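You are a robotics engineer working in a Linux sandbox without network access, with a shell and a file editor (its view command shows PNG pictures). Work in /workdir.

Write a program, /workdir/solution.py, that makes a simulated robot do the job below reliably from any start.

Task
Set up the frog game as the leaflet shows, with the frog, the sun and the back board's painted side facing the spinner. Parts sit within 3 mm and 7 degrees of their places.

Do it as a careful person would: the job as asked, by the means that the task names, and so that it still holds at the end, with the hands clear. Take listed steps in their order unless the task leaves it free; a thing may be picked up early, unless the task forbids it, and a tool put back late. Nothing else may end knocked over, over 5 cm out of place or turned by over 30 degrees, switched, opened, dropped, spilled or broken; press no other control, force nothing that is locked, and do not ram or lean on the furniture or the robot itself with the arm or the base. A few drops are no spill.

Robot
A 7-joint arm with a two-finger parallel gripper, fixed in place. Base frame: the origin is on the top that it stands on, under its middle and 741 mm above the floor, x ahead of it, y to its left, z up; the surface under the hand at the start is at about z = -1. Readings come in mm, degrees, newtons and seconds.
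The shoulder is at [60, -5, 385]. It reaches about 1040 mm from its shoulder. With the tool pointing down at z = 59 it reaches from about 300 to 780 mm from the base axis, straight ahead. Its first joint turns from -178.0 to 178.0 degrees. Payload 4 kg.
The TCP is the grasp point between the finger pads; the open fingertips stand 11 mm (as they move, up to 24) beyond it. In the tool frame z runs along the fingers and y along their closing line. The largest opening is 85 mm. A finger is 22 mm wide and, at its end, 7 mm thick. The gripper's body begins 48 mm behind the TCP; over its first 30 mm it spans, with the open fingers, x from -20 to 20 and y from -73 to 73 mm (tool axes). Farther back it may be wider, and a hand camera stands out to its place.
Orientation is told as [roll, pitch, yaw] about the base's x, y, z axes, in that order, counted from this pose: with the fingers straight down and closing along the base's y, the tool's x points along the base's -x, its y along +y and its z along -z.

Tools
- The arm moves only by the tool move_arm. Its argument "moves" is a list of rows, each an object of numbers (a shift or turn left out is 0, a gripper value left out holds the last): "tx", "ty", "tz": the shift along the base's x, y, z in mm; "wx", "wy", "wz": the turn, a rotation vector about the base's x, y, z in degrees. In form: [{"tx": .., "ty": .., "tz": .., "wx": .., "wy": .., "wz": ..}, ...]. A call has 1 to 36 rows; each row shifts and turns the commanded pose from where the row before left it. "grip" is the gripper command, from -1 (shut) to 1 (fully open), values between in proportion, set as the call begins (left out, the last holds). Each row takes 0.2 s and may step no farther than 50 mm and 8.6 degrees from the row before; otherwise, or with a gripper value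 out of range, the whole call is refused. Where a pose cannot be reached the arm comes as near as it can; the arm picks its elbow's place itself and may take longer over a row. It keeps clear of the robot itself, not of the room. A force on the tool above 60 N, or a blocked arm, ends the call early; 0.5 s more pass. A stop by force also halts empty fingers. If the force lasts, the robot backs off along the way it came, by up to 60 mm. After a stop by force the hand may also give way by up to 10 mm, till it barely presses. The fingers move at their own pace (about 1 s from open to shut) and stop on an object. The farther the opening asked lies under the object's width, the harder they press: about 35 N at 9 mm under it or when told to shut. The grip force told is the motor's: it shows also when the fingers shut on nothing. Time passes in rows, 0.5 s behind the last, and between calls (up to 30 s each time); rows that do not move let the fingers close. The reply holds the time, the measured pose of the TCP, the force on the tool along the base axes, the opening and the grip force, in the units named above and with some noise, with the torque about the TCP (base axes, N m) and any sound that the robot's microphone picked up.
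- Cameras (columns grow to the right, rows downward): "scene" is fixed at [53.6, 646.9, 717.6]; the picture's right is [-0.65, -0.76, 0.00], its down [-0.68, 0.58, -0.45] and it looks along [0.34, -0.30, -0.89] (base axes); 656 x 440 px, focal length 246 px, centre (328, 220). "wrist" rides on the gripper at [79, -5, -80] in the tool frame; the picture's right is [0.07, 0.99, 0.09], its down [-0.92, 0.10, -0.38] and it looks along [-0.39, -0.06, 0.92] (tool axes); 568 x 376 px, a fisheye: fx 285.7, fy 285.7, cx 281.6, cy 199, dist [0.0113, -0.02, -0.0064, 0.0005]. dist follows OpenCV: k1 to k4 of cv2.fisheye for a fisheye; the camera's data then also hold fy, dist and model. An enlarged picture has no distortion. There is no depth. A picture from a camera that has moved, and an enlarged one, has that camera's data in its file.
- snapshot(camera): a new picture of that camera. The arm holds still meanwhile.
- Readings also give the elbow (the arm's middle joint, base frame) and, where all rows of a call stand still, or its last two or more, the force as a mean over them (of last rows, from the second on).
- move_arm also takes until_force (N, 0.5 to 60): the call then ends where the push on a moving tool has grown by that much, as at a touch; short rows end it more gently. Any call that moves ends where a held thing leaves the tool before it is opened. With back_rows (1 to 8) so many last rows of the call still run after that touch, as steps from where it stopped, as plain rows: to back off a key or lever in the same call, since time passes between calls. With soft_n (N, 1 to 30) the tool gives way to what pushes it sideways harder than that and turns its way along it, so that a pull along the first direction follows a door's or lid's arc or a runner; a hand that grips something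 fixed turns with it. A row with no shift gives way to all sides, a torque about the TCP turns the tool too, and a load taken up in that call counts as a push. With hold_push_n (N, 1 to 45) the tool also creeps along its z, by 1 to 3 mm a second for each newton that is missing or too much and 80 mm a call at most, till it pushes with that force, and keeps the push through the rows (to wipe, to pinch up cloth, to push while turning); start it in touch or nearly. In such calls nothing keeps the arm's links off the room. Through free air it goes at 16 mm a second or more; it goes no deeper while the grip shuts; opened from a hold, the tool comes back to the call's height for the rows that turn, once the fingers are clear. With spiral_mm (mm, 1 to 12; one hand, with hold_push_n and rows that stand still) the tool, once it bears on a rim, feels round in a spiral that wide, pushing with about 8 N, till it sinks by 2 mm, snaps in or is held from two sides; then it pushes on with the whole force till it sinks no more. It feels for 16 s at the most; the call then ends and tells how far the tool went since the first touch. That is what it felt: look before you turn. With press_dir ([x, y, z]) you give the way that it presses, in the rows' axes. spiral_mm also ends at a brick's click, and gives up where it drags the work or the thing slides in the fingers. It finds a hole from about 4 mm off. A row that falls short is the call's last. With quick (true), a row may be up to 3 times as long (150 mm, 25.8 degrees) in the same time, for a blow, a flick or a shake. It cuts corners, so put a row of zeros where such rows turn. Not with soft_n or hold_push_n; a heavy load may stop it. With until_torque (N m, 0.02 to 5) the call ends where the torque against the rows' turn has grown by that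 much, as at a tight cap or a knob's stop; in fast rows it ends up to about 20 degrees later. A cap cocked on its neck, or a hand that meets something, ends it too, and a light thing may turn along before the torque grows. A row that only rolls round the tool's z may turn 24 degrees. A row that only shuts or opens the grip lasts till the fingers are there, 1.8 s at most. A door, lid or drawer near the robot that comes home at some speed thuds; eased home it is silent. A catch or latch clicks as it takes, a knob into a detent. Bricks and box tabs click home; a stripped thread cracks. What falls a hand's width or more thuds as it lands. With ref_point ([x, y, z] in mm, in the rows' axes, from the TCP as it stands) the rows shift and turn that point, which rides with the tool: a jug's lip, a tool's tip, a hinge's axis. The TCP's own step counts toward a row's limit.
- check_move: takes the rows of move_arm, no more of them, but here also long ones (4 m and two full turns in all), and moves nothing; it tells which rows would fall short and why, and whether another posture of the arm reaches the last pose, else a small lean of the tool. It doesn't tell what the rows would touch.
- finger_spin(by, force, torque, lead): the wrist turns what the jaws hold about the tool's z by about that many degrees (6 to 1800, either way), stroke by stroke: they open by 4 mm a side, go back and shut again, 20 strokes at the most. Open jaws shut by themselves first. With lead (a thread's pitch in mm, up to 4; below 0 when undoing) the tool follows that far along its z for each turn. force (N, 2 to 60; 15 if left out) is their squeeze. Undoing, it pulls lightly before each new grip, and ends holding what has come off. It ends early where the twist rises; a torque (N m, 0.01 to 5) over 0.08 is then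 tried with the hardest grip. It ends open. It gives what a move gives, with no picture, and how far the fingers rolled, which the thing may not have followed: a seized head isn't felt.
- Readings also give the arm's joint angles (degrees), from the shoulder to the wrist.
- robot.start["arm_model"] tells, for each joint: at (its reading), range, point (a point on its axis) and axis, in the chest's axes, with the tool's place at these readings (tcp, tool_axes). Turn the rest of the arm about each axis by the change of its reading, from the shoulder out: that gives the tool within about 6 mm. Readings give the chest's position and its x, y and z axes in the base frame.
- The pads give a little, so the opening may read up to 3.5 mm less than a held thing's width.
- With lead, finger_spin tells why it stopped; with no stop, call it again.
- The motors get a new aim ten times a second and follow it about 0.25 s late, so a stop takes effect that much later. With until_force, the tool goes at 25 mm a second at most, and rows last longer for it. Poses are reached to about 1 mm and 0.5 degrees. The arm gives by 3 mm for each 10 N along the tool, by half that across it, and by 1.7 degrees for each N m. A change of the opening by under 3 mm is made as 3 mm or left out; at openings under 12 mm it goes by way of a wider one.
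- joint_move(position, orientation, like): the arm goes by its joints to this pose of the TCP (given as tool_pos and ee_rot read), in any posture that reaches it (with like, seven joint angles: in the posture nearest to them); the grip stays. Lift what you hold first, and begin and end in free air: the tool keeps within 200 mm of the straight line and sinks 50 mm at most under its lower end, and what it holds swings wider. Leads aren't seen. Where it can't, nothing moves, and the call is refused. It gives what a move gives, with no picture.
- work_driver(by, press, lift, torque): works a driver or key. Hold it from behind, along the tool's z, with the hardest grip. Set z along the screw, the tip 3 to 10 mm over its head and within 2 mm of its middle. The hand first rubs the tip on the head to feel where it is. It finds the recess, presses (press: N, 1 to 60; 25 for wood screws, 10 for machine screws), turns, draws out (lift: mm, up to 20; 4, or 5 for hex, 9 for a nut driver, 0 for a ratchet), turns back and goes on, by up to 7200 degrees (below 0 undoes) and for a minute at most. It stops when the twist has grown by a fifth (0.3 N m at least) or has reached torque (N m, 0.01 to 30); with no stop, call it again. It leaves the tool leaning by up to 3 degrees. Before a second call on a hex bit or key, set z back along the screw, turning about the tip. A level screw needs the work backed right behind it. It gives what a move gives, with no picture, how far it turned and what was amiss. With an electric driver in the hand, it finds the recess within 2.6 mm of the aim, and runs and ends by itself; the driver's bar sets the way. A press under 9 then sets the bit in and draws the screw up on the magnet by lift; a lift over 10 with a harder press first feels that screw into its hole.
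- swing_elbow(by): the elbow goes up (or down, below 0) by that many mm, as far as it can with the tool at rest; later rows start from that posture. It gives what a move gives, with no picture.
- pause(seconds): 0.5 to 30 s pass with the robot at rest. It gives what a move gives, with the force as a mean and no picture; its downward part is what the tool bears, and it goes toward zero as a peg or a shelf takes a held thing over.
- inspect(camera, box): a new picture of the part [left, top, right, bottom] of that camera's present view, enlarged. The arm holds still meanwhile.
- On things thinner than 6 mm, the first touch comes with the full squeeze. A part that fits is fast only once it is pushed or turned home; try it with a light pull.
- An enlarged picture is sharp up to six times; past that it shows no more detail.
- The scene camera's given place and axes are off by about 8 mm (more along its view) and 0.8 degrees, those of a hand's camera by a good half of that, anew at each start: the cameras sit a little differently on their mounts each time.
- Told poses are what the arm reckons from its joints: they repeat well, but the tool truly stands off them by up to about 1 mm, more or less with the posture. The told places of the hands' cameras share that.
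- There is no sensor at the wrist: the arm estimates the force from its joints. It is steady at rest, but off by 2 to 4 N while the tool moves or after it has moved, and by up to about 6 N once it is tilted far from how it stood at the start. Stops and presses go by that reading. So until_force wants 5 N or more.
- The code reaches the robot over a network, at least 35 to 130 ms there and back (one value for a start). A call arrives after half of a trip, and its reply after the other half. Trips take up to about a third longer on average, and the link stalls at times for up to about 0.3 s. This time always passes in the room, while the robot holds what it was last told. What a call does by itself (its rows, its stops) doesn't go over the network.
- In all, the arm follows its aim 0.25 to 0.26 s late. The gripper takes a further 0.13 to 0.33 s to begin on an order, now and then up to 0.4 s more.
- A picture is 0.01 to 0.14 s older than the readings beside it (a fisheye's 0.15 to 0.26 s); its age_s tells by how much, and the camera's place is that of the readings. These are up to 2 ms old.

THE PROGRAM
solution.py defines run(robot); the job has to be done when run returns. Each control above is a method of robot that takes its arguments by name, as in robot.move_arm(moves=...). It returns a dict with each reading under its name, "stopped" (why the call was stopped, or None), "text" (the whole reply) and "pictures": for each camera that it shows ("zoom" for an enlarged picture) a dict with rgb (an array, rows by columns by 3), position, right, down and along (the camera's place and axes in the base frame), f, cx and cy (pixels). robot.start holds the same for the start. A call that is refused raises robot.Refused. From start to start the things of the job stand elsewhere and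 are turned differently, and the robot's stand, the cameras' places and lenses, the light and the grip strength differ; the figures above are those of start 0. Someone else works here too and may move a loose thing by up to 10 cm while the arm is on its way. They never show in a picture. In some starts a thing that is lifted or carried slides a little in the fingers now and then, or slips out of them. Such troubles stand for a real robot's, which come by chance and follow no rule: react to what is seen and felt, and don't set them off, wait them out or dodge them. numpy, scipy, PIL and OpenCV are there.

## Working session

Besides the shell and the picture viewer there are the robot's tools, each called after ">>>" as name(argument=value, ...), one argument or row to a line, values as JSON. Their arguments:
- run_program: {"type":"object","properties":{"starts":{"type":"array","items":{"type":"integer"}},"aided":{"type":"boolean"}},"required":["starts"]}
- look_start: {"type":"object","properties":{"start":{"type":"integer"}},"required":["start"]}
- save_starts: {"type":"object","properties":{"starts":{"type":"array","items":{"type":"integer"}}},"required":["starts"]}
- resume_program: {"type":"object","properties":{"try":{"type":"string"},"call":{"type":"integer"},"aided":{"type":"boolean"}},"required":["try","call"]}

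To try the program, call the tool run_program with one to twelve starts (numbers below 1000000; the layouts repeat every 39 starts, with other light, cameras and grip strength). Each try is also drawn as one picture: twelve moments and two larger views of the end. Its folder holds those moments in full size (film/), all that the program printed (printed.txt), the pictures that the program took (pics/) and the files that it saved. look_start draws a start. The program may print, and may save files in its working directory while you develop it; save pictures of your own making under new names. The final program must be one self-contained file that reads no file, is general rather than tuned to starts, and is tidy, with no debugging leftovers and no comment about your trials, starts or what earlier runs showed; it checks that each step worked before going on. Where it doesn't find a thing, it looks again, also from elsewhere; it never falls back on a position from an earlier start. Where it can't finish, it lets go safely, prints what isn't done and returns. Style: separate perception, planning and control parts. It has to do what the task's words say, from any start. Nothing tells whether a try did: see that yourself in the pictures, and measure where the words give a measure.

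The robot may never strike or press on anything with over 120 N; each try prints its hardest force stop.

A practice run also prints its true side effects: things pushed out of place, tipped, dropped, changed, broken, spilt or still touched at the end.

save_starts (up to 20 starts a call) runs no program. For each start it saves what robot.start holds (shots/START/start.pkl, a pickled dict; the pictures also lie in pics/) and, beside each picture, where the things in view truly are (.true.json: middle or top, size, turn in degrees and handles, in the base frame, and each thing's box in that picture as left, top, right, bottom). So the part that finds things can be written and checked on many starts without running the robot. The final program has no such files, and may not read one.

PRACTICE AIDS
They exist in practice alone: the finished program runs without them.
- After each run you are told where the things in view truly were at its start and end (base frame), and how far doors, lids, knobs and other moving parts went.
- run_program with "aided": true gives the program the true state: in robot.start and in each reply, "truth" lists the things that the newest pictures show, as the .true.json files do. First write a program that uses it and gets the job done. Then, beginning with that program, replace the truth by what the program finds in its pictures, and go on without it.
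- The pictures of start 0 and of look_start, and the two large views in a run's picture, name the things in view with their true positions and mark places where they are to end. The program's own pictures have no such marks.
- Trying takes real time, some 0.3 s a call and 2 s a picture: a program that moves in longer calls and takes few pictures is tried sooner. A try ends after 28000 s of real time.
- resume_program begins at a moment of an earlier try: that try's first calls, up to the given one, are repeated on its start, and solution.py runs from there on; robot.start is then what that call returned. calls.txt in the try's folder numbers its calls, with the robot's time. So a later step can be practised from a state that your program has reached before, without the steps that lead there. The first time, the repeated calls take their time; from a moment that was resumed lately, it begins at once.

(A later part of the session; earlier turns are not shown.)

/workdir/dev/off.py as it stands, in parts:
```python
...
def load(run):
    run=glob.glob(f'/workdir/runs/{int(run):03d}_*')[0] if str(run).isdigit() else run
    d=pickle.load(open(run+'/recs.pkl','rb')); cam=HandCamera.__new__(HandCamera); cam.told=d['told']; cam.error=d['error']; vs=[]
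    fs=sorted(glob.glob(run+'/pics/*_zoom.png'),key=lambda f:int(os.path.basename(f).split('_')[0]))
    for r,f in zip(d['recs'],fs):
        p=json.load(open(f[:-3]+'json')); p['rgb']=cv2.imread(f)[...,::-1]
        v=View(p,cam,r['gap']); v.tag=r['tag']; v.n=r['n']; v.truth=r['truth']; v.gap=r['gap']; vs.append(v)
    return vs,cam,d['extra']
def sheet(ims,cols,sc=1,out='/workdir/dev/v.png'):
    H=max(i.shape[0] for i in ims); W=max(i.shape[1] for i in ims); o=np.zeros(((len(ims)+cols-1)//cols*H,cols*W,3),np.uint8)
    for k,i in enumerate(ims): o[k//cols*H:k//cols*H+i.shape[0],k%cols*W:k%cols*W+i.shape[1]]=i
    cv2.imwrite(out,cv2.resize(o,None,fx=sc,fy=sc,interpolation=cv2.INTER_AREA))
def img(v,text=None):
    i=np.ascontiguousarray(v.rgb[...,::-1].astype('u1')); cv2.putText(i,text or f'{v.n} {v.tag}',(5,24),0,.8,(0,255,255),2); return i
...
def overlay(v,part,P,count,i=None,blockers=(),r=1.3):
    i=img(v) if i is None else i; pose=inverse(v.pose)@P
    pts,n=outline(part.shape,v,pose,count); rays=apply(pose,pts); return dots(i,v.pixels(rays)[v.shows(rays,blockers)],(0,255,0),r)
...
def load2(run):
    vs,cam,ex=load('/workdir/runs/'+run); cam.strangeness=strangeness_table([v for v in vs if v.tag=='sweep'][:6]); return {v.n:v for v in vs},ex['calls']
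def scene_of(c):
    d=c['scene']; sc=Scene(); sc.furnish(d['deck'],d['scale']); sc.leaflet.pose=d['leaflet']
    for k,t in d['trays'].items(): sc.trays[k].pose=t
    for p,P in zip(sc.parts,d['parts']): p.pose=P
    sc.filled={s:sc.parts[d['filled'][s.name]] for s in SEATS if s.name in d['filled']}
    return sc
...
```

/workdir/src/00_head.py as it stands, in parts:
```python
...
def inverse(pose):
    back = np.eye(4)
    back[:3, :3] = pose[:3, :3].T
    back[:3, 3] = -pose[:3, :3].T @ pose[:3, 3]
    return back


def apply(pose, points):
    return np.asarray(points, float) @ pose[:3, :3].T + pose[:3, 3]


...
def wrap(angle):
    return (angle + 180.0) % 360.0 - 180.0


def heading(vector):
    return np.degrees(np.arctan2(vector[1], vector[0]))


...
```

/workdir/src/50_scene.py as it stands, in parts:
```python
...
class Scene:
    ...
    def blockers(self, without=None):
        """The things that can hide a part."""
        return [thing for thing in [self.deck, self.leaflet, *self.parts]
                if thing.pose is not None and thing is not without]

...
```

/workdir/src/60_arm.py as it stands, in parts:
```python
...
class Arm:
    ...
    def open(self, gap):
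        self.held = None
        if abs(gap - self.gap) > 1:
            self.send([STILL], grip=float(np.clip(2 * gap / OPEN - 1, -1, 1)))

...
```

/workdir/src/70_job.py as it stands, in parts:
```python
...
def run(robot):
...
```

>>> run_program(
  starts=[29,91,1,5,6,7,9,10],
  aided=true,
)

```text
start 29: the program ran to its end; ended at 785 s after 580 calls; force stops 0; side effects: none; picture: runs/017_start29/film.png
truly, at the start (base frame, mm): frog game deck middle [453.0, 27.0, 25.0], turned -133.0 degrees; spinner post middle [735.0, 216.0, 26.0], turned 43.0 degrees; spinner post middle [285.0, -81.0, 26.0], turned 130.0 degrees; spinner middle [223.0, -49.0, 27.0], turned 32.0 degrees; bridge middle [642.0, 307.0, 27.0], turned 133.0 degrees; bridge middle [577.0, 245.0, 27.0], turned -47.0 degrees; brass frog middle [670.0, 161.0, 31.0], turned 133.0 degrees; painted back board middle [201.0, -152.0, 51.0], turned -50.0 degrees; sun face middle [311.0, -176.0, 46.0], turned 56.0 degrees; frog board middle [658.0, 225.0, 6.0], turned -137.0 degrees; frog game leaflet middle [626.0, -143.0, 130.0], turned -142.0 degrees
truly, at the end (base frame, mm): frog game deck middle [453.0, 27.0, 25.0], turned -133.0 degrees; spinner post middle [387.0, 45.0, 65.0], turned 47.0 degrees; spinner post middle [432.0, 93.0, 65.0], turned -133.0 degrees; spinner middle [409.0, 68.0, 81.0], turned 47.0 degrees; bridge middle [357.0, -4.0, 66.0], turned 47.0 degrees; bridge middle [478.0, 126.0, 66.0], turned -133.0 degrees; brass frog middle [467.0, 15.0, 70.0], turned -133.0 degrees; painted back board middle [514.0, -29.0, 90.0], turned -133.0 degrees; sun face middle [514.0, -29.0, 160.0], turned -133.0 degrees; spinner board middle [247.0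, -113.0, 12.0], turned -140.0 degrees; frog board middle [658.0, 225.0, 6.0], turned -137.0 degrees
left post: it slipped out of the fingers; trying again.
back board: it slipped out of the fingers; trying again.
sun: it slipped out of the fingers; trying again.
The frog game is set up.

start 91: the program ran to its end; ended at 542 s after 327 calls; force stops 0; side effects: none; picture: runs/017_start91/film.png
truly, at the start (base frame, mm): frog game deck middle [500.0, 209.0, 19.0], turned -122.0 degrees; spinner post middle [734.0, 448.0, 20.0], turned -126.0 degrees; spinner post middle [364.0, 77.0, 20.0], turned -140.0 degrees; spinner middle [338.0, 135.0, 21.0], turned -52.0 degrees; bridge middle [642.0, 527.0, 21.0], turned 134.0 degrees; bridge middle [585.0, 466.0, 21.0], turned -43.0 degrees; brass frog middle [677.0, 394.0, 24.0], turned 140.0 degrees; painted back board middle [304.0, -5.0, 43.0], turned -36.0 degrees; sun face middle [428.0, -5.0, 38.0], turned 70.0 degrees; spinner board middle [337.0, 40.0, 7.0], turned -126.0 degrees; frog game leaflet middle [718.0, 99.0, 126.0], turned -128.0 degrees
truly, at the end (base frame, mm): frog game deck middle [500.0, 209.0, 19.0], turned -122.0 degrees; spinner post middle [734.0, 448.0, 20.0], turned -126.0 degrees; spinner post middle [364.0, 77.0, 20.0], turned -140.0 degrees; spinner middle [338.0, 135.0, 21.0], turned -52.0 degrees; bridge middle [642.0, 527.0, 21.0], turned 134.0 degrees; bridge middle [585.0, 466.0, 21.0], turned -43.0 degrees; brass frog middle [352.0, 235.0, 13.0], turned 59.0 degrees; painted back board middle [304.0, -5.0, 43.0], turned -36.0 degrees; sun face middle [428.0, -5.0, 38.0], turned 70.0 degrees; spinner board middle [337.0, 40.0, 7.0], turned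 -126.0 degrees
frog: it does not go into its seat; trying again.
frog: it slipped out of the fingers; trying again.
frog: the fingers did not close on it; trying again.
frog: the fingers did not close on it; trying again.
frog: the fingers did not close on it; trying again.
frog: the fingers did not close on it; trying again.
frog: the fingers did not close on it; trying again.
Stopped: the fingers did not close on it.
Not in place: frog, left post, right post, spinner, left bridge, right bridge, back board, sun.

start 1: the program ran to its end; ended at 1112 s after 648 calls; force stops 0; side effects: none; picture: runs/017_start1/film.png
truly, at the start (base frame, mm): frog game deck middle [535.0, 43.0, 24.0], turned -141.0 degrees; spinner post middle [833.0, 197.0, 25.0], turned 41.0 degrees; spinner post middle [366.0, -81.0, 25.0], turned 41.0 degrees; spinner middle [322.0, -16.0, 26.0], turned 53.0 degrees; bridge middle [750.0, 286.0, 26.0], turned 131.0 degrees; bridge middle [687.0, 231.0, 26.0], turned 131.0 degrees; brass frog middle [770.0, 149.0, 30.0], turned 131.0 degrees; painted back board middle [282.0, -139.0, 48.0], turned -56.0 degrees; sun face middle [388.0, -168.0, 43.0], turned 20.0 degrees
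truly, at the end (base frame, mm): frog game deck middle [534.0, 43.0, 24.0], turned -141.0 degrees; spinner post middle [475.0, 67.0, 61.0], turned 39.0 degrees; spinner post middle [523.0, 106.0, 61.0], turned 39.0 degrees; spinner middle [498.0, 86.0, 76.0], turned 39.0 degrees; bridge middle [441.0, 28.0, 62.0], turned 39.0 degrees; bridge middle [570.0, 132.0, 62.0], turned 38.0 degrees; brass frog middle [544.0, 30.0, 66.0], turned -141.0 degrees; painted back board middle [510.0, -141.0, 32.0], turned -148.0 degrees; sun face middle [381.0, -170.0, 43.0], turned 21.0 degrees; frog board middle [761.0, 209.0, 6.0], turned -139.0 degrees; frog game leaflet middle [728.0, -121.0, 131.0], turned -144.0 degrees
truly, parts that move: bread bin lid turns from 0 (shut) to 78 (open) degrees: -0 at the start, -0 to -0 on the way, -0 at the end
frog: it slipped out of the fingers; trying again.
back board: it slipped out of the fingers; trying again.
Stopped: the back board is nowhere to be seen.
Not in place: back board, sun.

start 5: the program ran to its end; ended at 270 s after 188 calls; force stops 0; side effects: none; picture: runs/017_start5/film.png
truly, at the start (base frame, mm): frog game deck middle [507.0, 267.0, 23.0], turned -123.0 degrees; spinner post middle [675.0, 496.0, 24.0], turned -31.0 degrees; spinner post middle [369.0, 86.0, 24.0], turned 151.0 degrees; spinner middle [298.0, 158.0, 25.0], turned -57.0 degrees; bridge middle [567.0, 554.0, 25.0], turned 150.0 degrees; bridge middle [524.0, 481.0, 25.0], turned -30.0 degrees; brass frog middle [630.0, 429.0, 29.0], turned 150.0 degrees; painted back board middle [318.0, -5.0, 48.0], turned -29.0 degrees; sun face middle [423.0, 7.0, 43.0], turned 70.0 degrees; frog game leaflet middle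 [685.0, 116.0, 130.0], turned -121.0 degrees; frog board middle [603.0, 484.0, 5.0], turned -120.0 degrees; spinner board middle [346.0, 45.0, 11.0], turned -119.0 degrees
truly, at the end (base frame, mm): frog game deck middle [507.0, 267.0, 23.0], turned -123.0 degrees; spinner post middle [675.0, 496.0, 24.0], turned -31.0 degrees; spinner post middle [369.0, 86.0, 24.0], turned 151.0 degrees; spinner middle [298.0, 158.0, 25.0], turned -57.0 degrees; bridge middle [567.0, 554.0, 25.0], turned 150.0 degrees; bridge middle [524.0, 481.0, 25.0], turned -30.0 degrees; brass frog middle [657.0, 399.0, 32.0], turned 39.0 degrees; painted back board middle [318.0, -5.0, 48.0], turned -29.0 degrees; sun face middle [423.0, 7.0, 43.0], turned 70.0 degrees; frog board middle [602.0, 484.0, 5.0], turned -120.0 degrees; frog game leaflet middle [685.0, 116.0, 130.0], turned -121.0 degrees
frog: it slipped out of the fingers; trying again.
frog: the hand cannot take it as it lies; trying again.
frog: the hand cannot take it as it lies; trying again.
frog: the hand cannot take it as it lies; trying again.
frog: the hand cannot take it as it lies; trying again.
frog: the hand cannot take it as it lies; trying again.
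frog: the hand cannot take it as it lies; trying again.
Stopped: the hand cannot take it as it lies.
Not in place: frog, left post, right post, spinner, left bridge, right bridge, back board, sun.

start 6: the program ran to its end; ended at 1399 s after 971 calls; force stops 0; side effects: none; picture: runs/017_start6/film.png
truly, at the start (base frame, mm): frog game deck middle [551.0, -32.0, 25.0], turned -150.0 degrees; spinner post middle [849.0, 80.0, 26.0], turned -53.0 degrees; spinner post middle [363.0, -123.0, 26.0], turned -67.0 degrees; spinner middle [299.0, -88.0, 28.0], turned 32.0 degrees; bridge middle [783.0, 189.0, 28.0], turned 119.0 degrees; bridge middle [706.0, 146.0, 28.0], turned -61.0 degrees; brass frog middle [774.0, 44.0, 31.0], turned 119.0 degrees; painted back board middle [268.0, -175.0, 51.0], turned -61.0 degrees; sun face middle [359.0, -190.0, 46.0], turned -157.0 degrees; spinner board middle [319.0, -147.0, 13.0], turned -151.0 degrees; frog game leaflet middle [710.0, -242.0, 131.0], turned -153.0 degrees
truly, at the end (base frame, mm): frog game deck middle [551.0, -33.0, 25.0], turned -150.0 degrees; spinner post middle [550.0, 35.0, 65.0], turned -150.0 degrees; spinner post middle [493.0, 2.0, 65.0], turned 30.0 degrees; spinner middle [522.0, 18.0, 80.0], turned -150.0 degrees; bridge middle [452.0, -34.0, 66.0], turned -150.0 degrees; bridge middle [602.0, 54.0, 66.0], turned 30.0 degrees; brass frog middle [560.0, -48.0, 69.0], turned -149.0 degrees; painted back board middle [592.0, -103.0, 89.0], turned -150.0 degrees; sun face middle [592.0, -103.0, 157.0], turned -150.0 degrees; frog board middle [782.0, 110.0, 6.0], turned -149.0 degrees; spinner board middle [319.0, -147.0, 13.0], turned -152.0 degrees
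frog: it slipped out of the fingers; trying again.
spinner: it slipped out of the fingers; trying again.
left bridge: it slipped out of the fingers; trying again.
right bridge: it slipped out of the fingers; trying again.
sun: it slipped out of the fingers; trying again.
The frog game is set up.

start 7: the program ran to its end; ended at 1061 s after 729 calls; force stops 0; side effects: sapo sun was dropped, not set down; picture: runs/017_start7/film.png
truly, at the start (base frame, mm): frog game deck middle [525.0, 54.0, 24.0], turned -136.0 degrees; spinner post middle [776.0, 256.0, 25.0], turned 52.0 degrees; spinner post middle [368.0, -80.0, 25.0], turned 138.0 degrees; spinner middle [298.0, -88.0, 26.0], turned 17.0 degrees; bridge middle [674.0, 348.0, 26.0], turned 136.0 degrees; bridge middle [608.0, 279.0, 26.0], turned -44.0 degrees; brass frog middle [710.0, 195.0, 30.0], turned 136.0 degrees; painted back board middle [291.0, -167.0, 51.0], turned -42.0 degrees; sun face middle [405.0, -136.0, 46.0], turned 62.0 degrees
truly, at the end (base frame, mm): frog game deck middle [525.0, 54.0, 24.0], turned -136.0 degrees; spinner post middle [456.0, 76.0, 66.0], turned 43.0 degrees; spinner post middle [507.0, 125.0, 66.0], turned -136.0 degrees; spinner middle [481.0, 100.0, 83.0], turned 43.0 degrees; bridge middle [421.0, 27.0, 68.0], turned 44.0 degrees; bridge middle [558.0, 158.0, 68.0], turned -136.0 degrees; brass frog middle [539.0, 41.0, 71.0], turned -137.0 degrees; painted back board middle [587.0, -9.0, 93.0], turned -136.0 degrees; sun face middle [474.0, -179.0, 12.0], turned -42.0 degrees; spinner board middle [333.0, -119.0, 10.0], turned -131.0 degrees; frog game leaflet middle [701.0, -125.0, 127.0], turned -136.0 degrees
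frog: it slipped out of the fingers; trying again.
spinner: it slipped out of the fingers; trying again.
left bridge: it slipped out of the fingers; trying again.
sun: it slipped out of the fingers; trying again.
sun: the hand cannot take it as it lies; trying again.
sun: the hand cannot take it as it lies; trying again.
sun: the hand cannot take it as it lies; trying again.
sun: the hand cannot take it as it lies; trying again.
sun: the hand cannot take it as it lies; trying again.
sun: the hand cannot take it as it lies; trying again.
Stopped: the hand cannot take it as it lies.
Not in place: sun.

start 9: the program ran to its end; ended at 1112 s after 771 calls; force stops 0; side effects: none; picture: runs/017_start9/film.png
truly, at the start (base frame, mm): frog game deck middle [472.0, 133.0, 18.0], turned -127.0 degrees; spinner post middle [674.0, 340.0, 19.0], turned -136.0 degrees; spinner post middle [301.0, -51.0, 19.0], turned -28.0 degrees; spinner middle [223.0, -43.0, 20.0], turned -124.0 degrees; bridge middle [567.0, 410.0, 20.0], turned 144.0 degrees; bridge middle [516.0, 338.0, 20.0], turned -36.0 degrees; brass frog middle [622.0, 275.0, 24.0], turned 144.0 degrees; painted back board middle [248.0, -144.0, 43.0], turned -30.0 degrees; sun face middle [364.0, -125.0, 38.0], turned 77.0 degrees; frog game leaflet middle [661.0, -3.0, 123.0], turned -123.0 degrees; spinner board middle [277.0, -93.0, 5.0], turned -120.0 degrees
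truly, at the end (base frame, mm): frog game deck middle [472.0, 133.0, 18.0], turned -127.0 degrees; spinner post middle [444.0, 194.0, 57.0], turned -126.0 degrees; spinner post middle [406.0, 142.0, 57.0], turned 53.0 degrees; spinner middle [424.0, 168.0, 72.0], turned 53.0 degrees; bridge middle [381.0, 93.0, 58.0], turned 53.0 degrees; bridge middle [485.0, 233.0, 58.0], turned 54.0 degrees; brass frog middle [486.0, 124.0, 62.0], turned -127.0 degrees; painted back board middle [536.0, 85.0, 81.0], turned -127.0 degrees; sun face middle [478.0, -62.0, -3.0], turned 147.0 degrees; spinner board middle [277.0, -93.0, 5.0], turned -119.0 degrees; frog game leaflet middle [663.0, -4.0, 123.0], turned -122.0 degrees
frog: it slipped out of the fingers; trying again.
spinner: it slipped out of the fingers; trying again.
left bridge: it slipped out of the fingers; trying again.
sun: it slipped out of the fingers; trying again.
sun: the hand cannot take it as it lies; trying again.
sun: the hand cannot take it as it lies; trying again.
sun: the hand cannot take it as it lies; trying again.
sun: the hand cannot take it as it lies; trying again.
sun: the hand cannot take it as it lies; trying again.
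sun: the hand cannot take it as it lies; trying again.
Stopped: the hand cannot take it as it lies.
Not in place: sun.

start 10: the program ran to its end; ended at 735 s after 550 calls; force stops 0; side effects: none; picture: runs/017_start10/film.png
truly, at the start (base frame, mm): frog game deck middle [547.0, 207.0, 23.0], turned -123.0 degrees; spinner post middle [741.0, 410.0, 24.0], turned 53.0 degrees; spinner post middle [386.0, 19.0, 24.0], turned 137.0 degrees; spinner middle [321.0, 80.0, 25.0], turned -52.0 degrees; bridge middle [641.0, 479.0, 25.0], turned -38.0 degrees; bridge middle [590.0, 412.0, 25.0], turned -37.0 degrees; brass frog middle [689.0, 349.0, 28.0], turned 148.0 degrees; painted back board middle [315.0, -56.0, 47.0], turned -43.0 degrees; sun face middle [414.0, -48.0, 42.0], turned 52.0 degrees; frog game leaflet middle [675.0, -8.0, 130.0], turned -126.0 degrees
truly, at the end (base frame, mm): frog game deck middle [547.0, 207.0, 23.0], turned -123.0 degrees; spinner post middle [516.0, 263.0, 60.0], turned 57.0 degrees; spinner post middle [483.0, 212.0, 60.0], turned -123.0 degrees; spinner middle [499.0, 237.0, 75.0], turned -123.0 degrees; bridge middle [462.0, 162.0, 61.0], turned 57.0 degrees; bridge middle [553.0, 303.0, 61.0], turned -123.0 degrees; brass frog middle [562.0, 198.0, 65.0], turned -122.0 degrees; painted back board middle [560.0, 32.0, 36.0], turned -136.0 degrees; sun face middle [414.0, -48.0, 42.0], turned 52.0 degrees; spinner board middle [354.0, -15.0, 11.0], turned -133.0 degrees; frog game leaflet middle [683.0, -12.0, 130.0], turned -126.0 degrees
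frog: it slipped out of the fingers; trying again.
back board: it slipped out of the fingers; trying again.
back board: it has moved; trying again.
back board: the hand cannot take it as it lies; trying again.
back board: the hand cannot take it as it lies; trying again.
back board: the hand cannot take it as it lies; trying again.
back board: the hand cannot take it as it lies; trying again.
back board: the hand cannot take it as it lies; trying again.
Stopped: the hand cannot take it as it lies.
Not in place: back board, sun.
```

```bash
cd /workdir; grep -E '^(!|= (choose|hold_seen|lower|relocate|pick|press_home))' runs/017_start91/log.txt | cut -c1-190 | sed 's/  */ /g' | head -48
```

```text
= relocate 0.1s q=0.95 frog c=[677.9 394.7 25.7] yaw=139.7 tilt=0.0 | err [0.9 0.7 1.7] yaw 140.0 tilt 0
= choose cost 0.7 (0, 9, 13.3) (1, 0, 0) gcost 0.0 open 60 pick [685. 31. 36. 2. -7. 18.] put [528. 19. 72. 6. 5. 129.]
= pick gap 48.0 width 47.4
! DROPS ['frog', 'back board']
! DROP frog 10 15 #83
= hold_seen 0.9s frog [0. 0. 0. 0. 0. 0.] sup=0.14 frog c=[515. 201.1 85.1] yaw=-122.2 tilt=0.3 | err [ 9. -3.9 13.1] yaw -104.0 tilt 20
= lower None [ 0.4 -0.2 23.4 -0.1 -0. 0.1]
= press_home False [ 3.5 -5.9 33.6 -0. 0.3 0.4]
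= hold_seen 1.0s frog [0. 0. 0. 0. 0. 0.] sup=0.13 frog c=[513.6 201.3 85. ] yaw=-122.3 tilt=0.3 | err [ 9.6 -3.7 13. ] yaw -104.0 tilt 21
= lower None [-0.6 0.5 23.5 -0.3 0.1 -0.1]
= press_home False [ 4.3 -2.8 33.9 -0.2 0.2 -0.1]
= hold_seen 0.9s frog [0. 0. 0. 0. 0. 0.] sup=0.15 frog c=[514. 201.2 85.9] yaw=-122.3 tilt=0.2 | err [ 9. -3.8 13.9] yaw -104.0 tilt 22
= lower None [ 0.2 0.6 23.8 0.1 -0.2 -0.1]
= press_home False [-4.9 -1.4 35.5 -0.2 -0.1 0.2]
= hold_seen 1.0s frog [0. 0. 0. 0. 0. 0.] sup=0.17 frog c=[513.4 201.2 85.5] yaw=-122.5 tilt=0.4 | err [ 9.4 -3.8 13.5] yaw -104.0 tilt 23
= lower None [-0.3 0.7 23.8 0. 0.3 0.2]
= press_home False [-4.2 -2.3 36. -0.3 0.1 0.3]
= hold_seen 0.9s frog [0. 0. 0. 0. 0. 0.] sup=0.20 frog c=[515.1 201.1 85.9] yaw=-121.8 tilt=0.4 | err [ 9.1 -3.9 13.9] yaw -104.0 tilt 23
= lower None [-0.2 0.4 23.9 0. -0.3 -0.1]
= press_home False [-4.1 1.7 35.1 -0.2 -0.2 -0.1]
= hold_seen 1.0s frog [0. 0. 0. 0. 0. 0.] sup=0.20 frog c=[514.4 200.5 85.7] yaw=-122.3 tilt=0.3 | err [ 9.4 -3.5 14.7] yaw -104.0 tilt 23
= lower None [-0.3 1.1 24. 0. 0.3 -0.1]
= press_home False [-0.4 -5.9 34.8 0.1 0.2 -0.1]
! insert failed #139: it does not go into its seat
! fill failed #139: it does not go into its seat
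= relocate 0.6s q=0.73 frog c=[313.5 327. 21.7] yaw=-105.4 tilt=20.3 | err [ 0.5 -0. 1.7] yaw -106.0 tilt 23
= relocate 0.1s q=0.97 frog c=[313.3 327.5 21.2] yaw=-106.3 tilt=23.4 | err [0.3 0.5 1.2] yaw -106.0 tilt 23
= choose cost 0.8 (0, 9, 13.3) (1, 0, 0) gcost 0.0 open 60 pick [402. 57. 35. -8. -2. -74.] put [555. 16. 72. 11. 10. -48.]
= pick gap 48.0 width 47.4
! insert failed #175: it slipped out of the fingers
! fill failed #175: it slipped out of the fingers
= relocate 0.1s q=0.96 frog c=[351. 233.5 12.8] yaw=58.5 tilt=137.4 | err [ 1. 1.5 -0.2] yaw 58.0 tilt 137
= choose NONE
= choose cost 15.7 (0, -16, 30) (1, 0, 0) gcost 1.5 open 48 pick [337. 76. 24. -40. 7. 70.] put [ 606. 84. 40. -66. 33. -116.]
! pick failed #214: the fingers did not close on it
! fill failed #214: the fingers did not close on it
= relocate 0.7s q=0.92 frog c=[351.2 234. 13.2] yaw=58.7 tilt=137.4 | err [1.2 1. 0.2] yaw 59.0 tilt 137
= choose NONE
= choose cost 17.6 (0, -16, 30) (1, 0, 0) gcost 2.0 open 48 pick [336. 77. 28. -40. 7. 69.] put [ 608. 85. 42. -66. 33. -117.]
! pick failed #236: the fingers did not close on it
! fill failed #236: the fingers did not close on it
= relocate 0.1s q=0.95 frog c=[351.2 234.4 13.1] yaw=58.8 tilt=137.6 | err [0.2 1.4 0.1] yaw 59.0 tilt 137
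= choose NONE
= choose cost 19.2 (0, -16, 30) (1, 0, 0) gcost 2.0 open 48 pick [335. 77. 28. -41. 7. 69.] put [ 608. 85. 42. -66. 34. -117.]
! pick failed #256: the fingers did not close on it
! fill failed #256: the fingers did not close on it
= relocate 0.1s q=0.94 frog c=[351.4 234.8 12.8] yaw=59.0 tilt=137.7 | err [ 0.4 1.8 -0.2] yaw 59.0 tilt 137
= choose NONE
```

```bash
cd /workdir/dev; cat rel.py; cat > last.py <<'E'
# last relocate views of runs, with overlay: last.py RUN[:n] ...
from off import *
ims=[]
for a in sys.argv[1:]:
    run,*n=a.split(':'); V,C=load2(run); c=[c for c in C if c['kind']=='relocate' and (not n or c['n']<=int(n[0]))][-1]; sc=scene_of(c); p=sc.parts[c['part']]
    print(run,c['n'],p.kind.name,'q %.2f'%c['q'],'up',c['pose'][2,:3],'at',apply(inverse(sc.ground)@c['pose'],p.shape.middle).round())
    for k in c['views'][-2:]: ims.append(overlay(V[k],p,c['pose'],len(p.shape.pieces),img(V[k],f'{run[4:]} {k}'),sc.blockers(p)))
sheet(ims,4,.7)
E
python3 last.py 017_start91 017_start5 017_start7 017_start9 017_start10 017_start1
```

```text
# overlays of relocate calls: RUN:n:n ; green = edge found close, red = none
from off import *
ims=[]
def show(v,p,P,bl,text):
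    i=img(v,text); pose=inverse(v.pose)@P; cnt=p.shape.unsunk if tilt_of(P)<30 else len(p.shape.pieces)
    pts,n=outline(p.shape,v,pose,cnt); rays=apply(pose,pts); dots(i,v.pixels(rays)[v.shows(rays,bl)],(0,0,255),2)
    e=part_edges(v,pose,.7,p,cnt,bl); r=apply(pose,e.points); m=np.abs(np.sum((v.pixels(r)-e.pixels)*e.normals,1))<np.maximum(1.2,.5*v.focal/r[:,2])
    return dots(i,v.pixels(r)[m],(0,255,0),2)
if __name__=='__main__':
  for a in sys.argv[1:]:
    run,*ns=a.split(':'); V,C=load2(run)
    for c in C:
        if c['kind']=='relocate' and str(c['n']) in ns:
            sc=scene_of(c); p=sc.parts[c['part']]; vs=[V[n] for n in c['views']]; q,P=relocate(p,vs,sc.blockers(p))
            ims+=[show(v,p,P,sc.blockers(p),f'{run} {c["n"]} q={q:.2f} was {c["q"]:.2f}') for v in vs]
  sheet(ims,4,.62)
017_start91 314 frog q 0.94 up [ 0.13 -0.66 -0.74] at [  57. -144.   15.]
017_start5 187 frog q 0.94 up [-0.2  -0.67 -0.72] at [-194.   50.   30.]
017_start7 728 sun q 0.97 up [-0.48 -0.88 -0.06] at [198. 133.  17.]
017_start9 770 sun q 0.89 up [ 0.    1.   -0.06] at [151. 122.   6.]
017_start10 549 back board q 0.94 up [-0.08 -0.58 -0.81] at [139. 107.  39.]
017_start1 647 back board q 0.05 up [-0.34 -0.64  0.68] at [-172.  -65.   97.]
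```

View /workdir/dev/v.png

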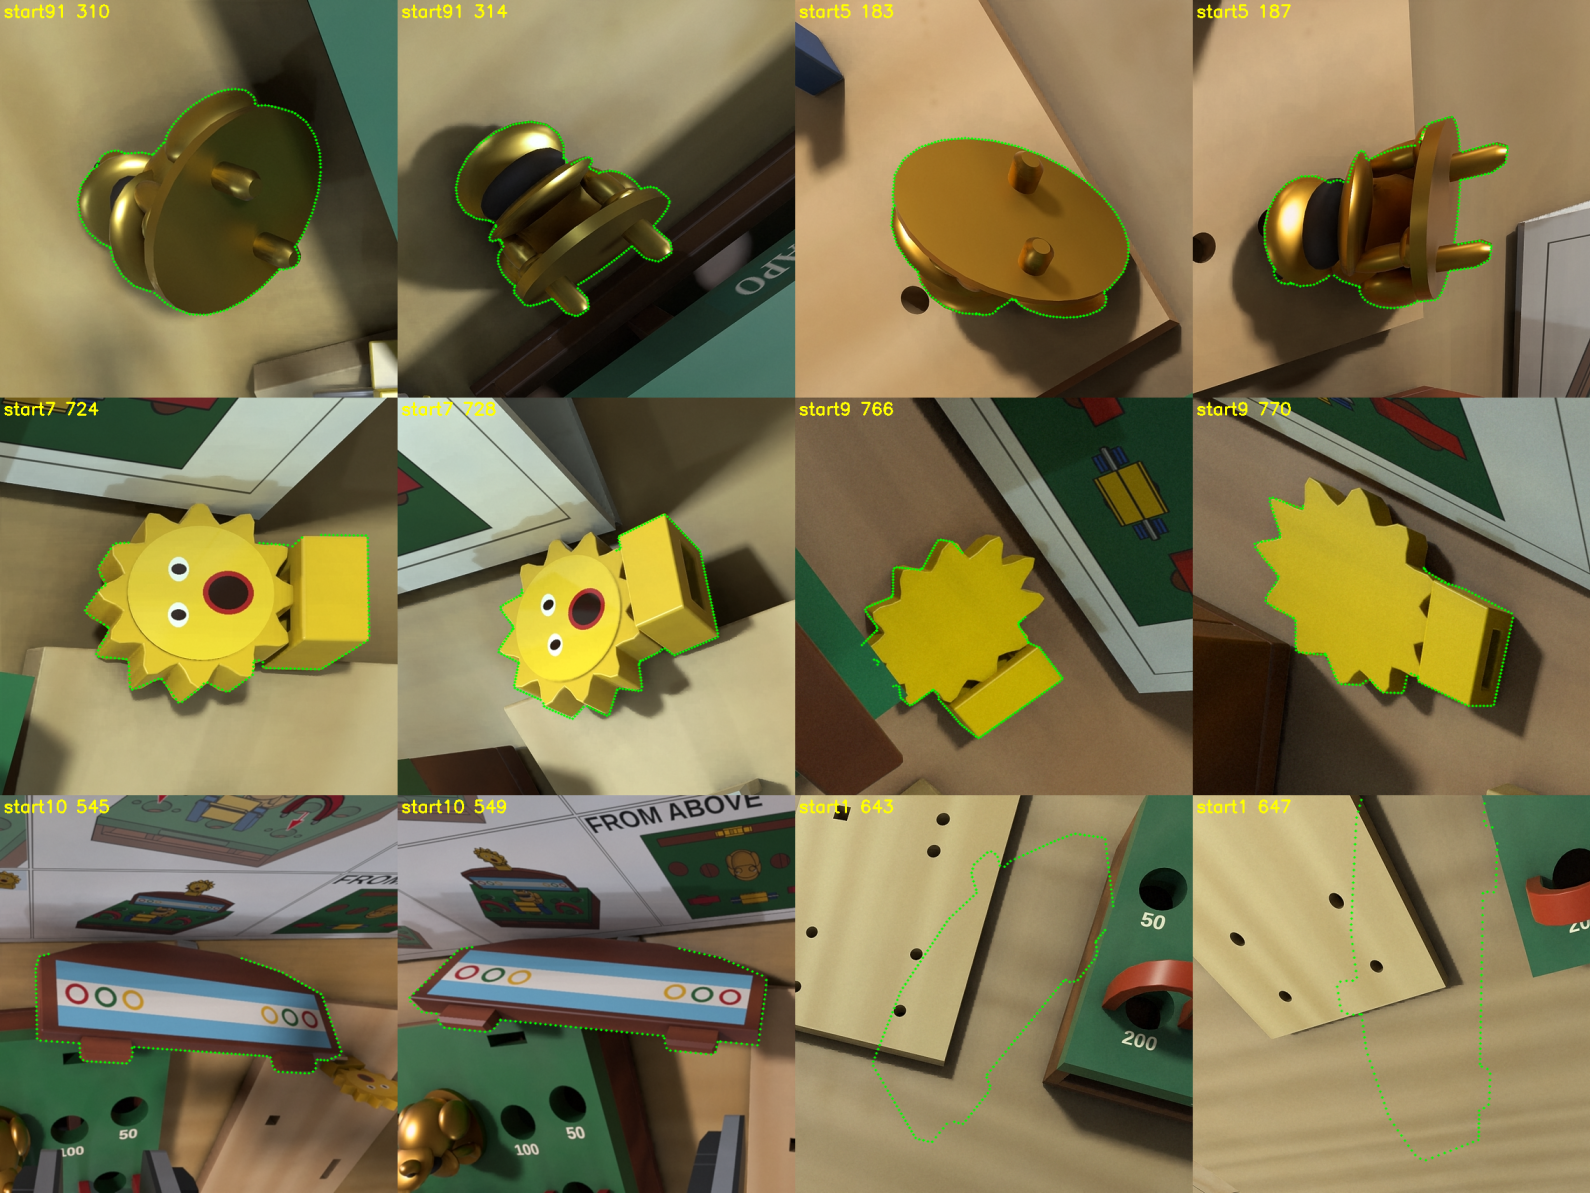

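```bash
cd /workdir; grep -nE '^(! |= (locate|relocate|take_stock))' runs/017_start1/log.txt | grep -A22 'DROP back' | cut -c1-170 | sed 's/  */ /g'; cd dev; python3 - <<'E'
from off import *
V,C=load2('017_start1'); ims=[]
cs=[c for c in C if c['kind']=='stock' and len(c['scene']['filled'])==6][:2]
for c in cs: print(c['n'],c['views']); ims+=[img(V[k]) for k in c['views']]
sheet(ims,3,.8)
E
```

```text
527:! DROP back board 12 16 #359
530:! insert failed #361: it slipped out of the fingers
531:! fill failed #361: it slipped out of the fingers
571:= locate 0.2s back board [ 507. -168. 40.] up=True q=0.36
572:= locate 0.2s back board [ 570. -119. 40.] up=True q=0.47
573:= locate 0.2s back board [ 430. -189. 40.] up=True q=0.47
574:= locate 0.1s back board [570. 126. 68.] up=True q=0.00
575:= locate 0.1s back board [444. 21. 75.] up=True q=0.00
576:= locate 0.3s back board [731. 105. 19.] up=True q=0.37
577:= locate 2.9s back board [ 507. -168. 40.] up=False q=0.48
578:= locate 2.9s back board [ 570. -119. 40.] up=False q=0.56
579:= locate 2.9s back board [ 430. -189. 40.] up=False q=0.47
580:= locate 2.3s back board [570. 126. 68.] up=False q=0.17
581:= locate 2.2s back board [444. 21. 75.] up=False q=0.00
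582:= locate 1.5s back board [731. 105. 19.] up=False q=0.61
583:= take_stock ['back board']
597:= locate 0.2s back board [ 529. -151. 47.] up=True q=0.45
598:= locate 0.2s back board [ 473. -207. 12.] up=True q=0.36
599:= locate 0.2s back board [ 592. -102. 26.] up=True q=0.56
600:= locate 0.1s back board [571. 122. 75.] up=True q=0.00
601:= locate 0.1s back board [438. 38. 54.] up=True q=0.00
602:= locate 0.1s back board [473. -39. 159.] up=True q=0.00
603:= locate 0.4s sun [501. 87. 82.] up=True q=0.38
396 [386, 391, 396]
410 [400, 405, 410]
```

View /workdir/dev/v.png

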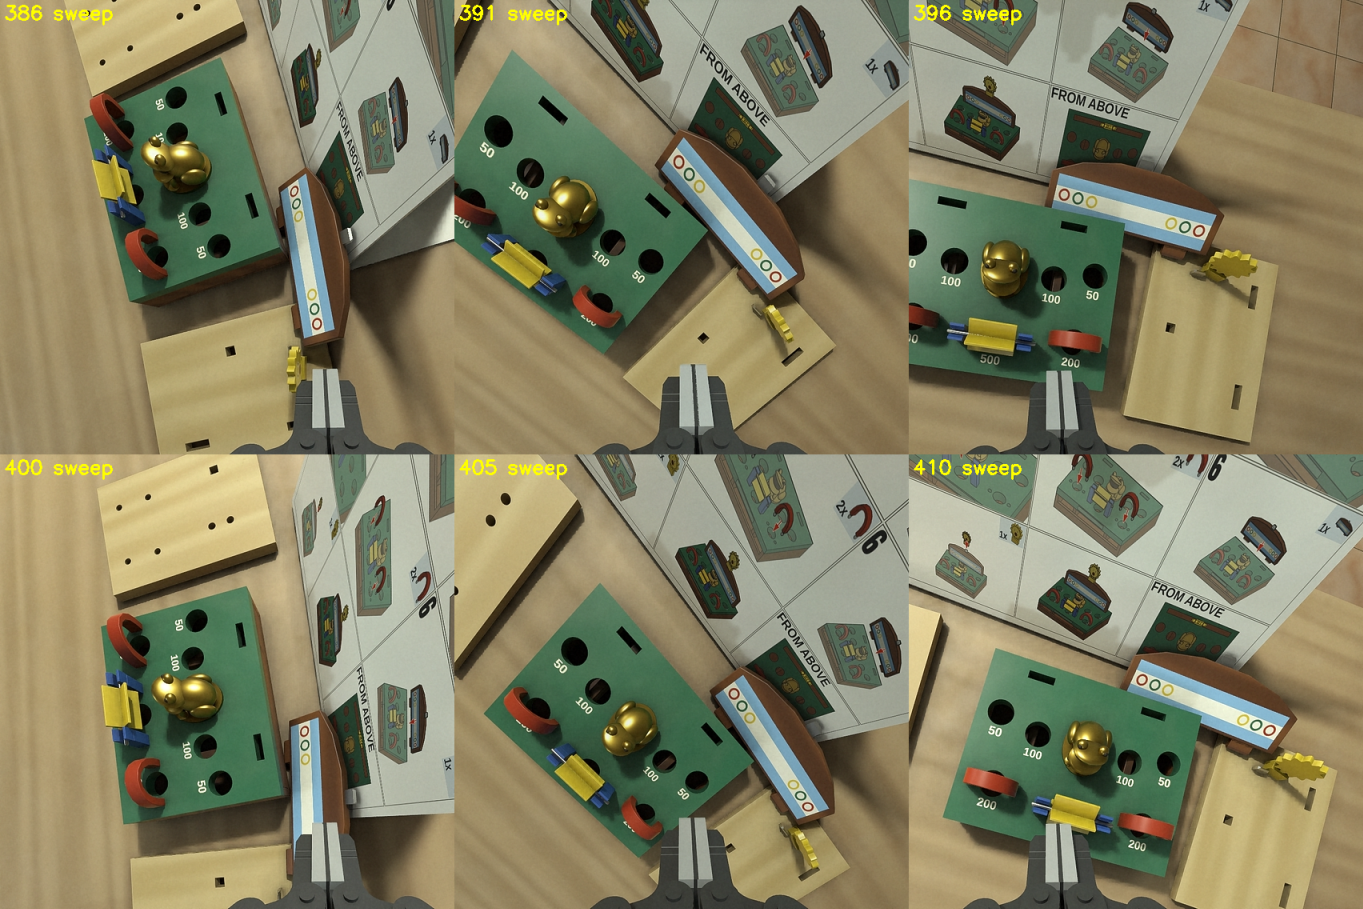

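```bash
cd /workdir/dev; python3 - <<'E'
from off import *
for run in sorted(glob.glob('/workdir/runs/01[467]_*')):
    d=pickle.load(open(run+'/recs.pkl','rb')); C=d['extra']['calls']
    if not C: continue
    L=C[0]['scene']['leaflet']; T=[t for r in d['recs'][:14] for t in r['truth'] or [] if 'leaflet' in t['name']]
    if T: t=T[-1]; print(run[-8:],apply(inverse(L),t['centre']).round(),round(wrap(t['yaw']-heading(L[:3,0])),1),t['size'],'in deck',apply(inverse(C[0]['scene']['deck']),L[:3,3])[:2].round(),end='\n')
E
```

```text
4_start0 [ -3.  98. 132.] -1.2 [420.0, 193.0, 265.0] in deck [ 23. 142.]
_start12 [ -2. 101. 132.] -0.7 [420.0, 193.0, 265.0] in deck [ 34. 144.]
_start13 [ -0. 101. 133.] 0.1 [420.0, 193.0, 265.0] in deck [-32. 143.]
_start21 [ -1. 102. 133.] 0.9 [420.0, 193.0, 265.0] in deck [ 29. 157.]
4_start4 [ -1. 100. 132.] 0.1 [420.0, 193.0, 265.0] in deck [ 67. 135.]
4_start8 [ -1. 100. 132.] 0.2 [420.0, 193.0, 265.0] in deck [-42. 171.]
start130 [ -3.  96. 132.] 0.3 [420.0, 193.0, 265.0] in deck [-31. 148.]
_start19 [ -3. 102. 132.] -0.4 [420.0, 193.0, 265.0] in deck [ 48. 148.]
_start22 [ -3.  95. 132.] 0.9 [420.0, 193.0, 265.0] in deck [  8. 145.]
_start36 [ -2. 101. 133.] -0.7 [420.0, 193.0, 265.0] in deck [ -5. 153.]
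_start39 [ -2. 102. 132.] -0.4 [420.0, 193.0, 265.0] in deck [ 20. 138.]
start403 [ -2. 101. 132.] 0.3 [420.0, 193.0, 265.0] in deck [-32. 142.]
_start91 [ -0.  98. 133.] 0.1 [420.0, 193.0, 265.0] in deck [-31. 145.]
7_start1 [ -1. 100. 132.] -1.0 [420.0, 193.0, 265.0] in deck [-49. 148.]
_start10 [ -0.  97. 133.] -1.1 [420.0, 193.0, 265.0] in deck [108. 128.]
_start29 [ -3. 101. 132.] -0.1 [420.0, 193.0, 265.0] in deck [ -6. 143.]
7_start5 [ -5.  94. 132.] 0.6 [420.0, 193.0, 265.0] in deck [ 38. 137.]
7_start6 [  0. 101. 132.] 0.0 [420.0, 193.0, 265.0] in deck [-38. 161.]
7_start7 [ -3. 101. 132.] -0.7 [420.0, 193.0, 265.0] in deck [  1. 148.]
7_start9 [ -2. 101. 133.] -0.4 [420.0, 193.0, 265.0] in deck [  5. 133.]
_start91 [ -2.  98. 133.] -0.9 [420.0, 193.0, 265.0] in deck [-28. 145.]
```

```bash
cd /workdir; grep "'grip': -1.0" runs/017_start91/log.txt | sed 's/.*gap \([0-9.]*\) \([0-9.]*\).*/\1/' | tr '\n' ' '; for s in 29 6 7 9 1 10; do echo; echo "== $s"; grep -E '^(! DROP |! [a-eg-z]|= (choose [c]|press_home False))' runs/017_start$s/log.txt | grep -vE 'cost (0|1)\.. \(' | sed 's/  */ /g; s/= choose //; s/gcost.*pick//; s/failed//; s/it slipped out of the fingers/slip/' | cut -c1-110 | grep -v 'insert.*slip'; done
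```

```text
48.0 44.4 48.0 46.0 43.6 44.0 43.6 43.6 43.6 
== 29
! DROP post 5 18 #119
cost 9.1 (0, 0, 25) (1, 0, 0)  [292. 12. 23. 34. -15. 65.] put [325. 57. 91. -52. 9. 80.]
cost 2.9 (0, 0, 0) (0, 1, 0)  [269. 4. 42. -11. 20. 28.] put [463. 20. 97. -10. 20. 27.]
! DROP back board 2 16 #381
cost 2.2 (0, 0, 60) (0, 1, 0)  [291. -47. 100. 1. 7. -8.] put [ 429. -8. 126. 6. -4. -125.]
! DROP sun 14 19 #467
cost 12.1 (0, 0, 39.5) (np.float64(0.9659258262890683), np.float64(0.0), np.float64(0.25881904510252074))  [39

== 6
! DROP frog 5 14 #85
cost 2.2 (0, 9, 13.3) (1, 0, 0)  [645. -0. 37. 0. -0. 11.] put [444. 7. 81. -21. -9. 113.]
cost 2.0 (0, 0, 25) (1, 0, 0)  [722. 3. 56. 7. -13. 26.] put [459. 14. 95. -14. -4. -74.]
! DROP spinner 4 13 #441
! DROP bridge 2 12 #559
cost 3.2 (0, 0, 37) (0, 1, 0)  [726. 24. 64. -22. -2. 96.] put [500. 3. 103. -10. 20. 26.]
cost 11.3 (0, 0, 9) (1, 0, 0)  [292. 18. 20. 11. -51. 12.] put [534. -23. 79. 23. 30. -37.]
! DROP sun 5 11 #832
cost 4.6 (0, 0, 39.5) (np.float64(0.9659258262890683), np.float64(0.0), np.float64(0.25881904510252074))  [419
cost 12.4 (0, 0, 39.5) (np.float64(0.9659258262890683), np.float64(0.0), np.float64(0.25881904510252074))  [65

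== 7
! DROP frog 6 14 #84
cost 8.0 (0, 9, 13.3) (1, 0, 0)  [710. 30. 42. -40. 6. 92.] put [350. 9. 31. 45. -22. 64.]
! DROP spinner 6 15 #268
cost 2.1 (0, 0, 0) (0, 1, 0)  [308. -6. 41. 0. -0. 10.] put [433. 13. 99. -0. -0. 30.]
! DROP bridge 11 12 #357
! DROP sun 9 19 #521

== 9
! DROP frog 5 14 #88
cost 3.9 (0, -1.5, 15) (0, 1, 0)  [619. 23. 41. 3. -19. -30.] put [502. 52. 25. -6. 2. -36.]
cost 12.7 (0, -1.5, 15) (0, 1, 0)  [342. 80. 21. -55. -17. -59.] put [638. 29. 67. -19. 41. 25.]
cost 4.5 (0, 0, 0) (0, 1, 0)  [270. 20. 33. -18. 24. 36.] put [550. 33. 86. -10. 28. 20.]
! DROP spinner 8 16 #269
cost 2.3 (8, 0, 0) (0, 1, 0)  [280. 5. 27. 2. 7. -13.] put [448. 28. 96. -3. 7. 25.]
! DROP bridge 7 12 #366
cost 12.7 (0, 0, 9) (1, 0, 0)  [664. 30. 12. 31. 42. 143.] put [597. 11. 71. 28. 25. -47.]
! DROP sun 12 17 #570

== 1
! DROP frog 4 14 #84
cost 5.9 (0, -1.5, 15) (0, 1, 0)  [673. 13. 36. -18. 4. 37.] put [550. 50. 34. -27. 8. 87.]
cost 12.7 (0, -1.5, 15) (0, 1, 0)  [660. 16. 31. 32. 30. -65.] put [302. -28. 70. 55. -24. 67.]
cost 2.9 (0, 0, 25) (0, 1, 0)  [688. 10. 54. 12. -19. 31.] put [318. -2. 91. 15. -17. 41.]
cost 2.2 (0, 0, 37) (0, 1, 0)  [726. 29. 63. -15. -3. 102.] put [454. 10. 100. -7. 13. 28.]
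! DROP back board 12 16 #359

== 10
! DROP frog 11 14 #86
cost 4.2 (0, 0, 9) (1, 0, 0)  [712. 39. 36. 2. -7. 13.] put [460. 18. 73. 6. 5. 129.]
! DROP back board 12 15 #337
cost 13.5 (30, 0, 60) (0, 1, 0)  [318. 11. 36. -15. -29. 36.] put [378. -8. 133. 62. 43. -55.]
! pick  #387: it has moved
```

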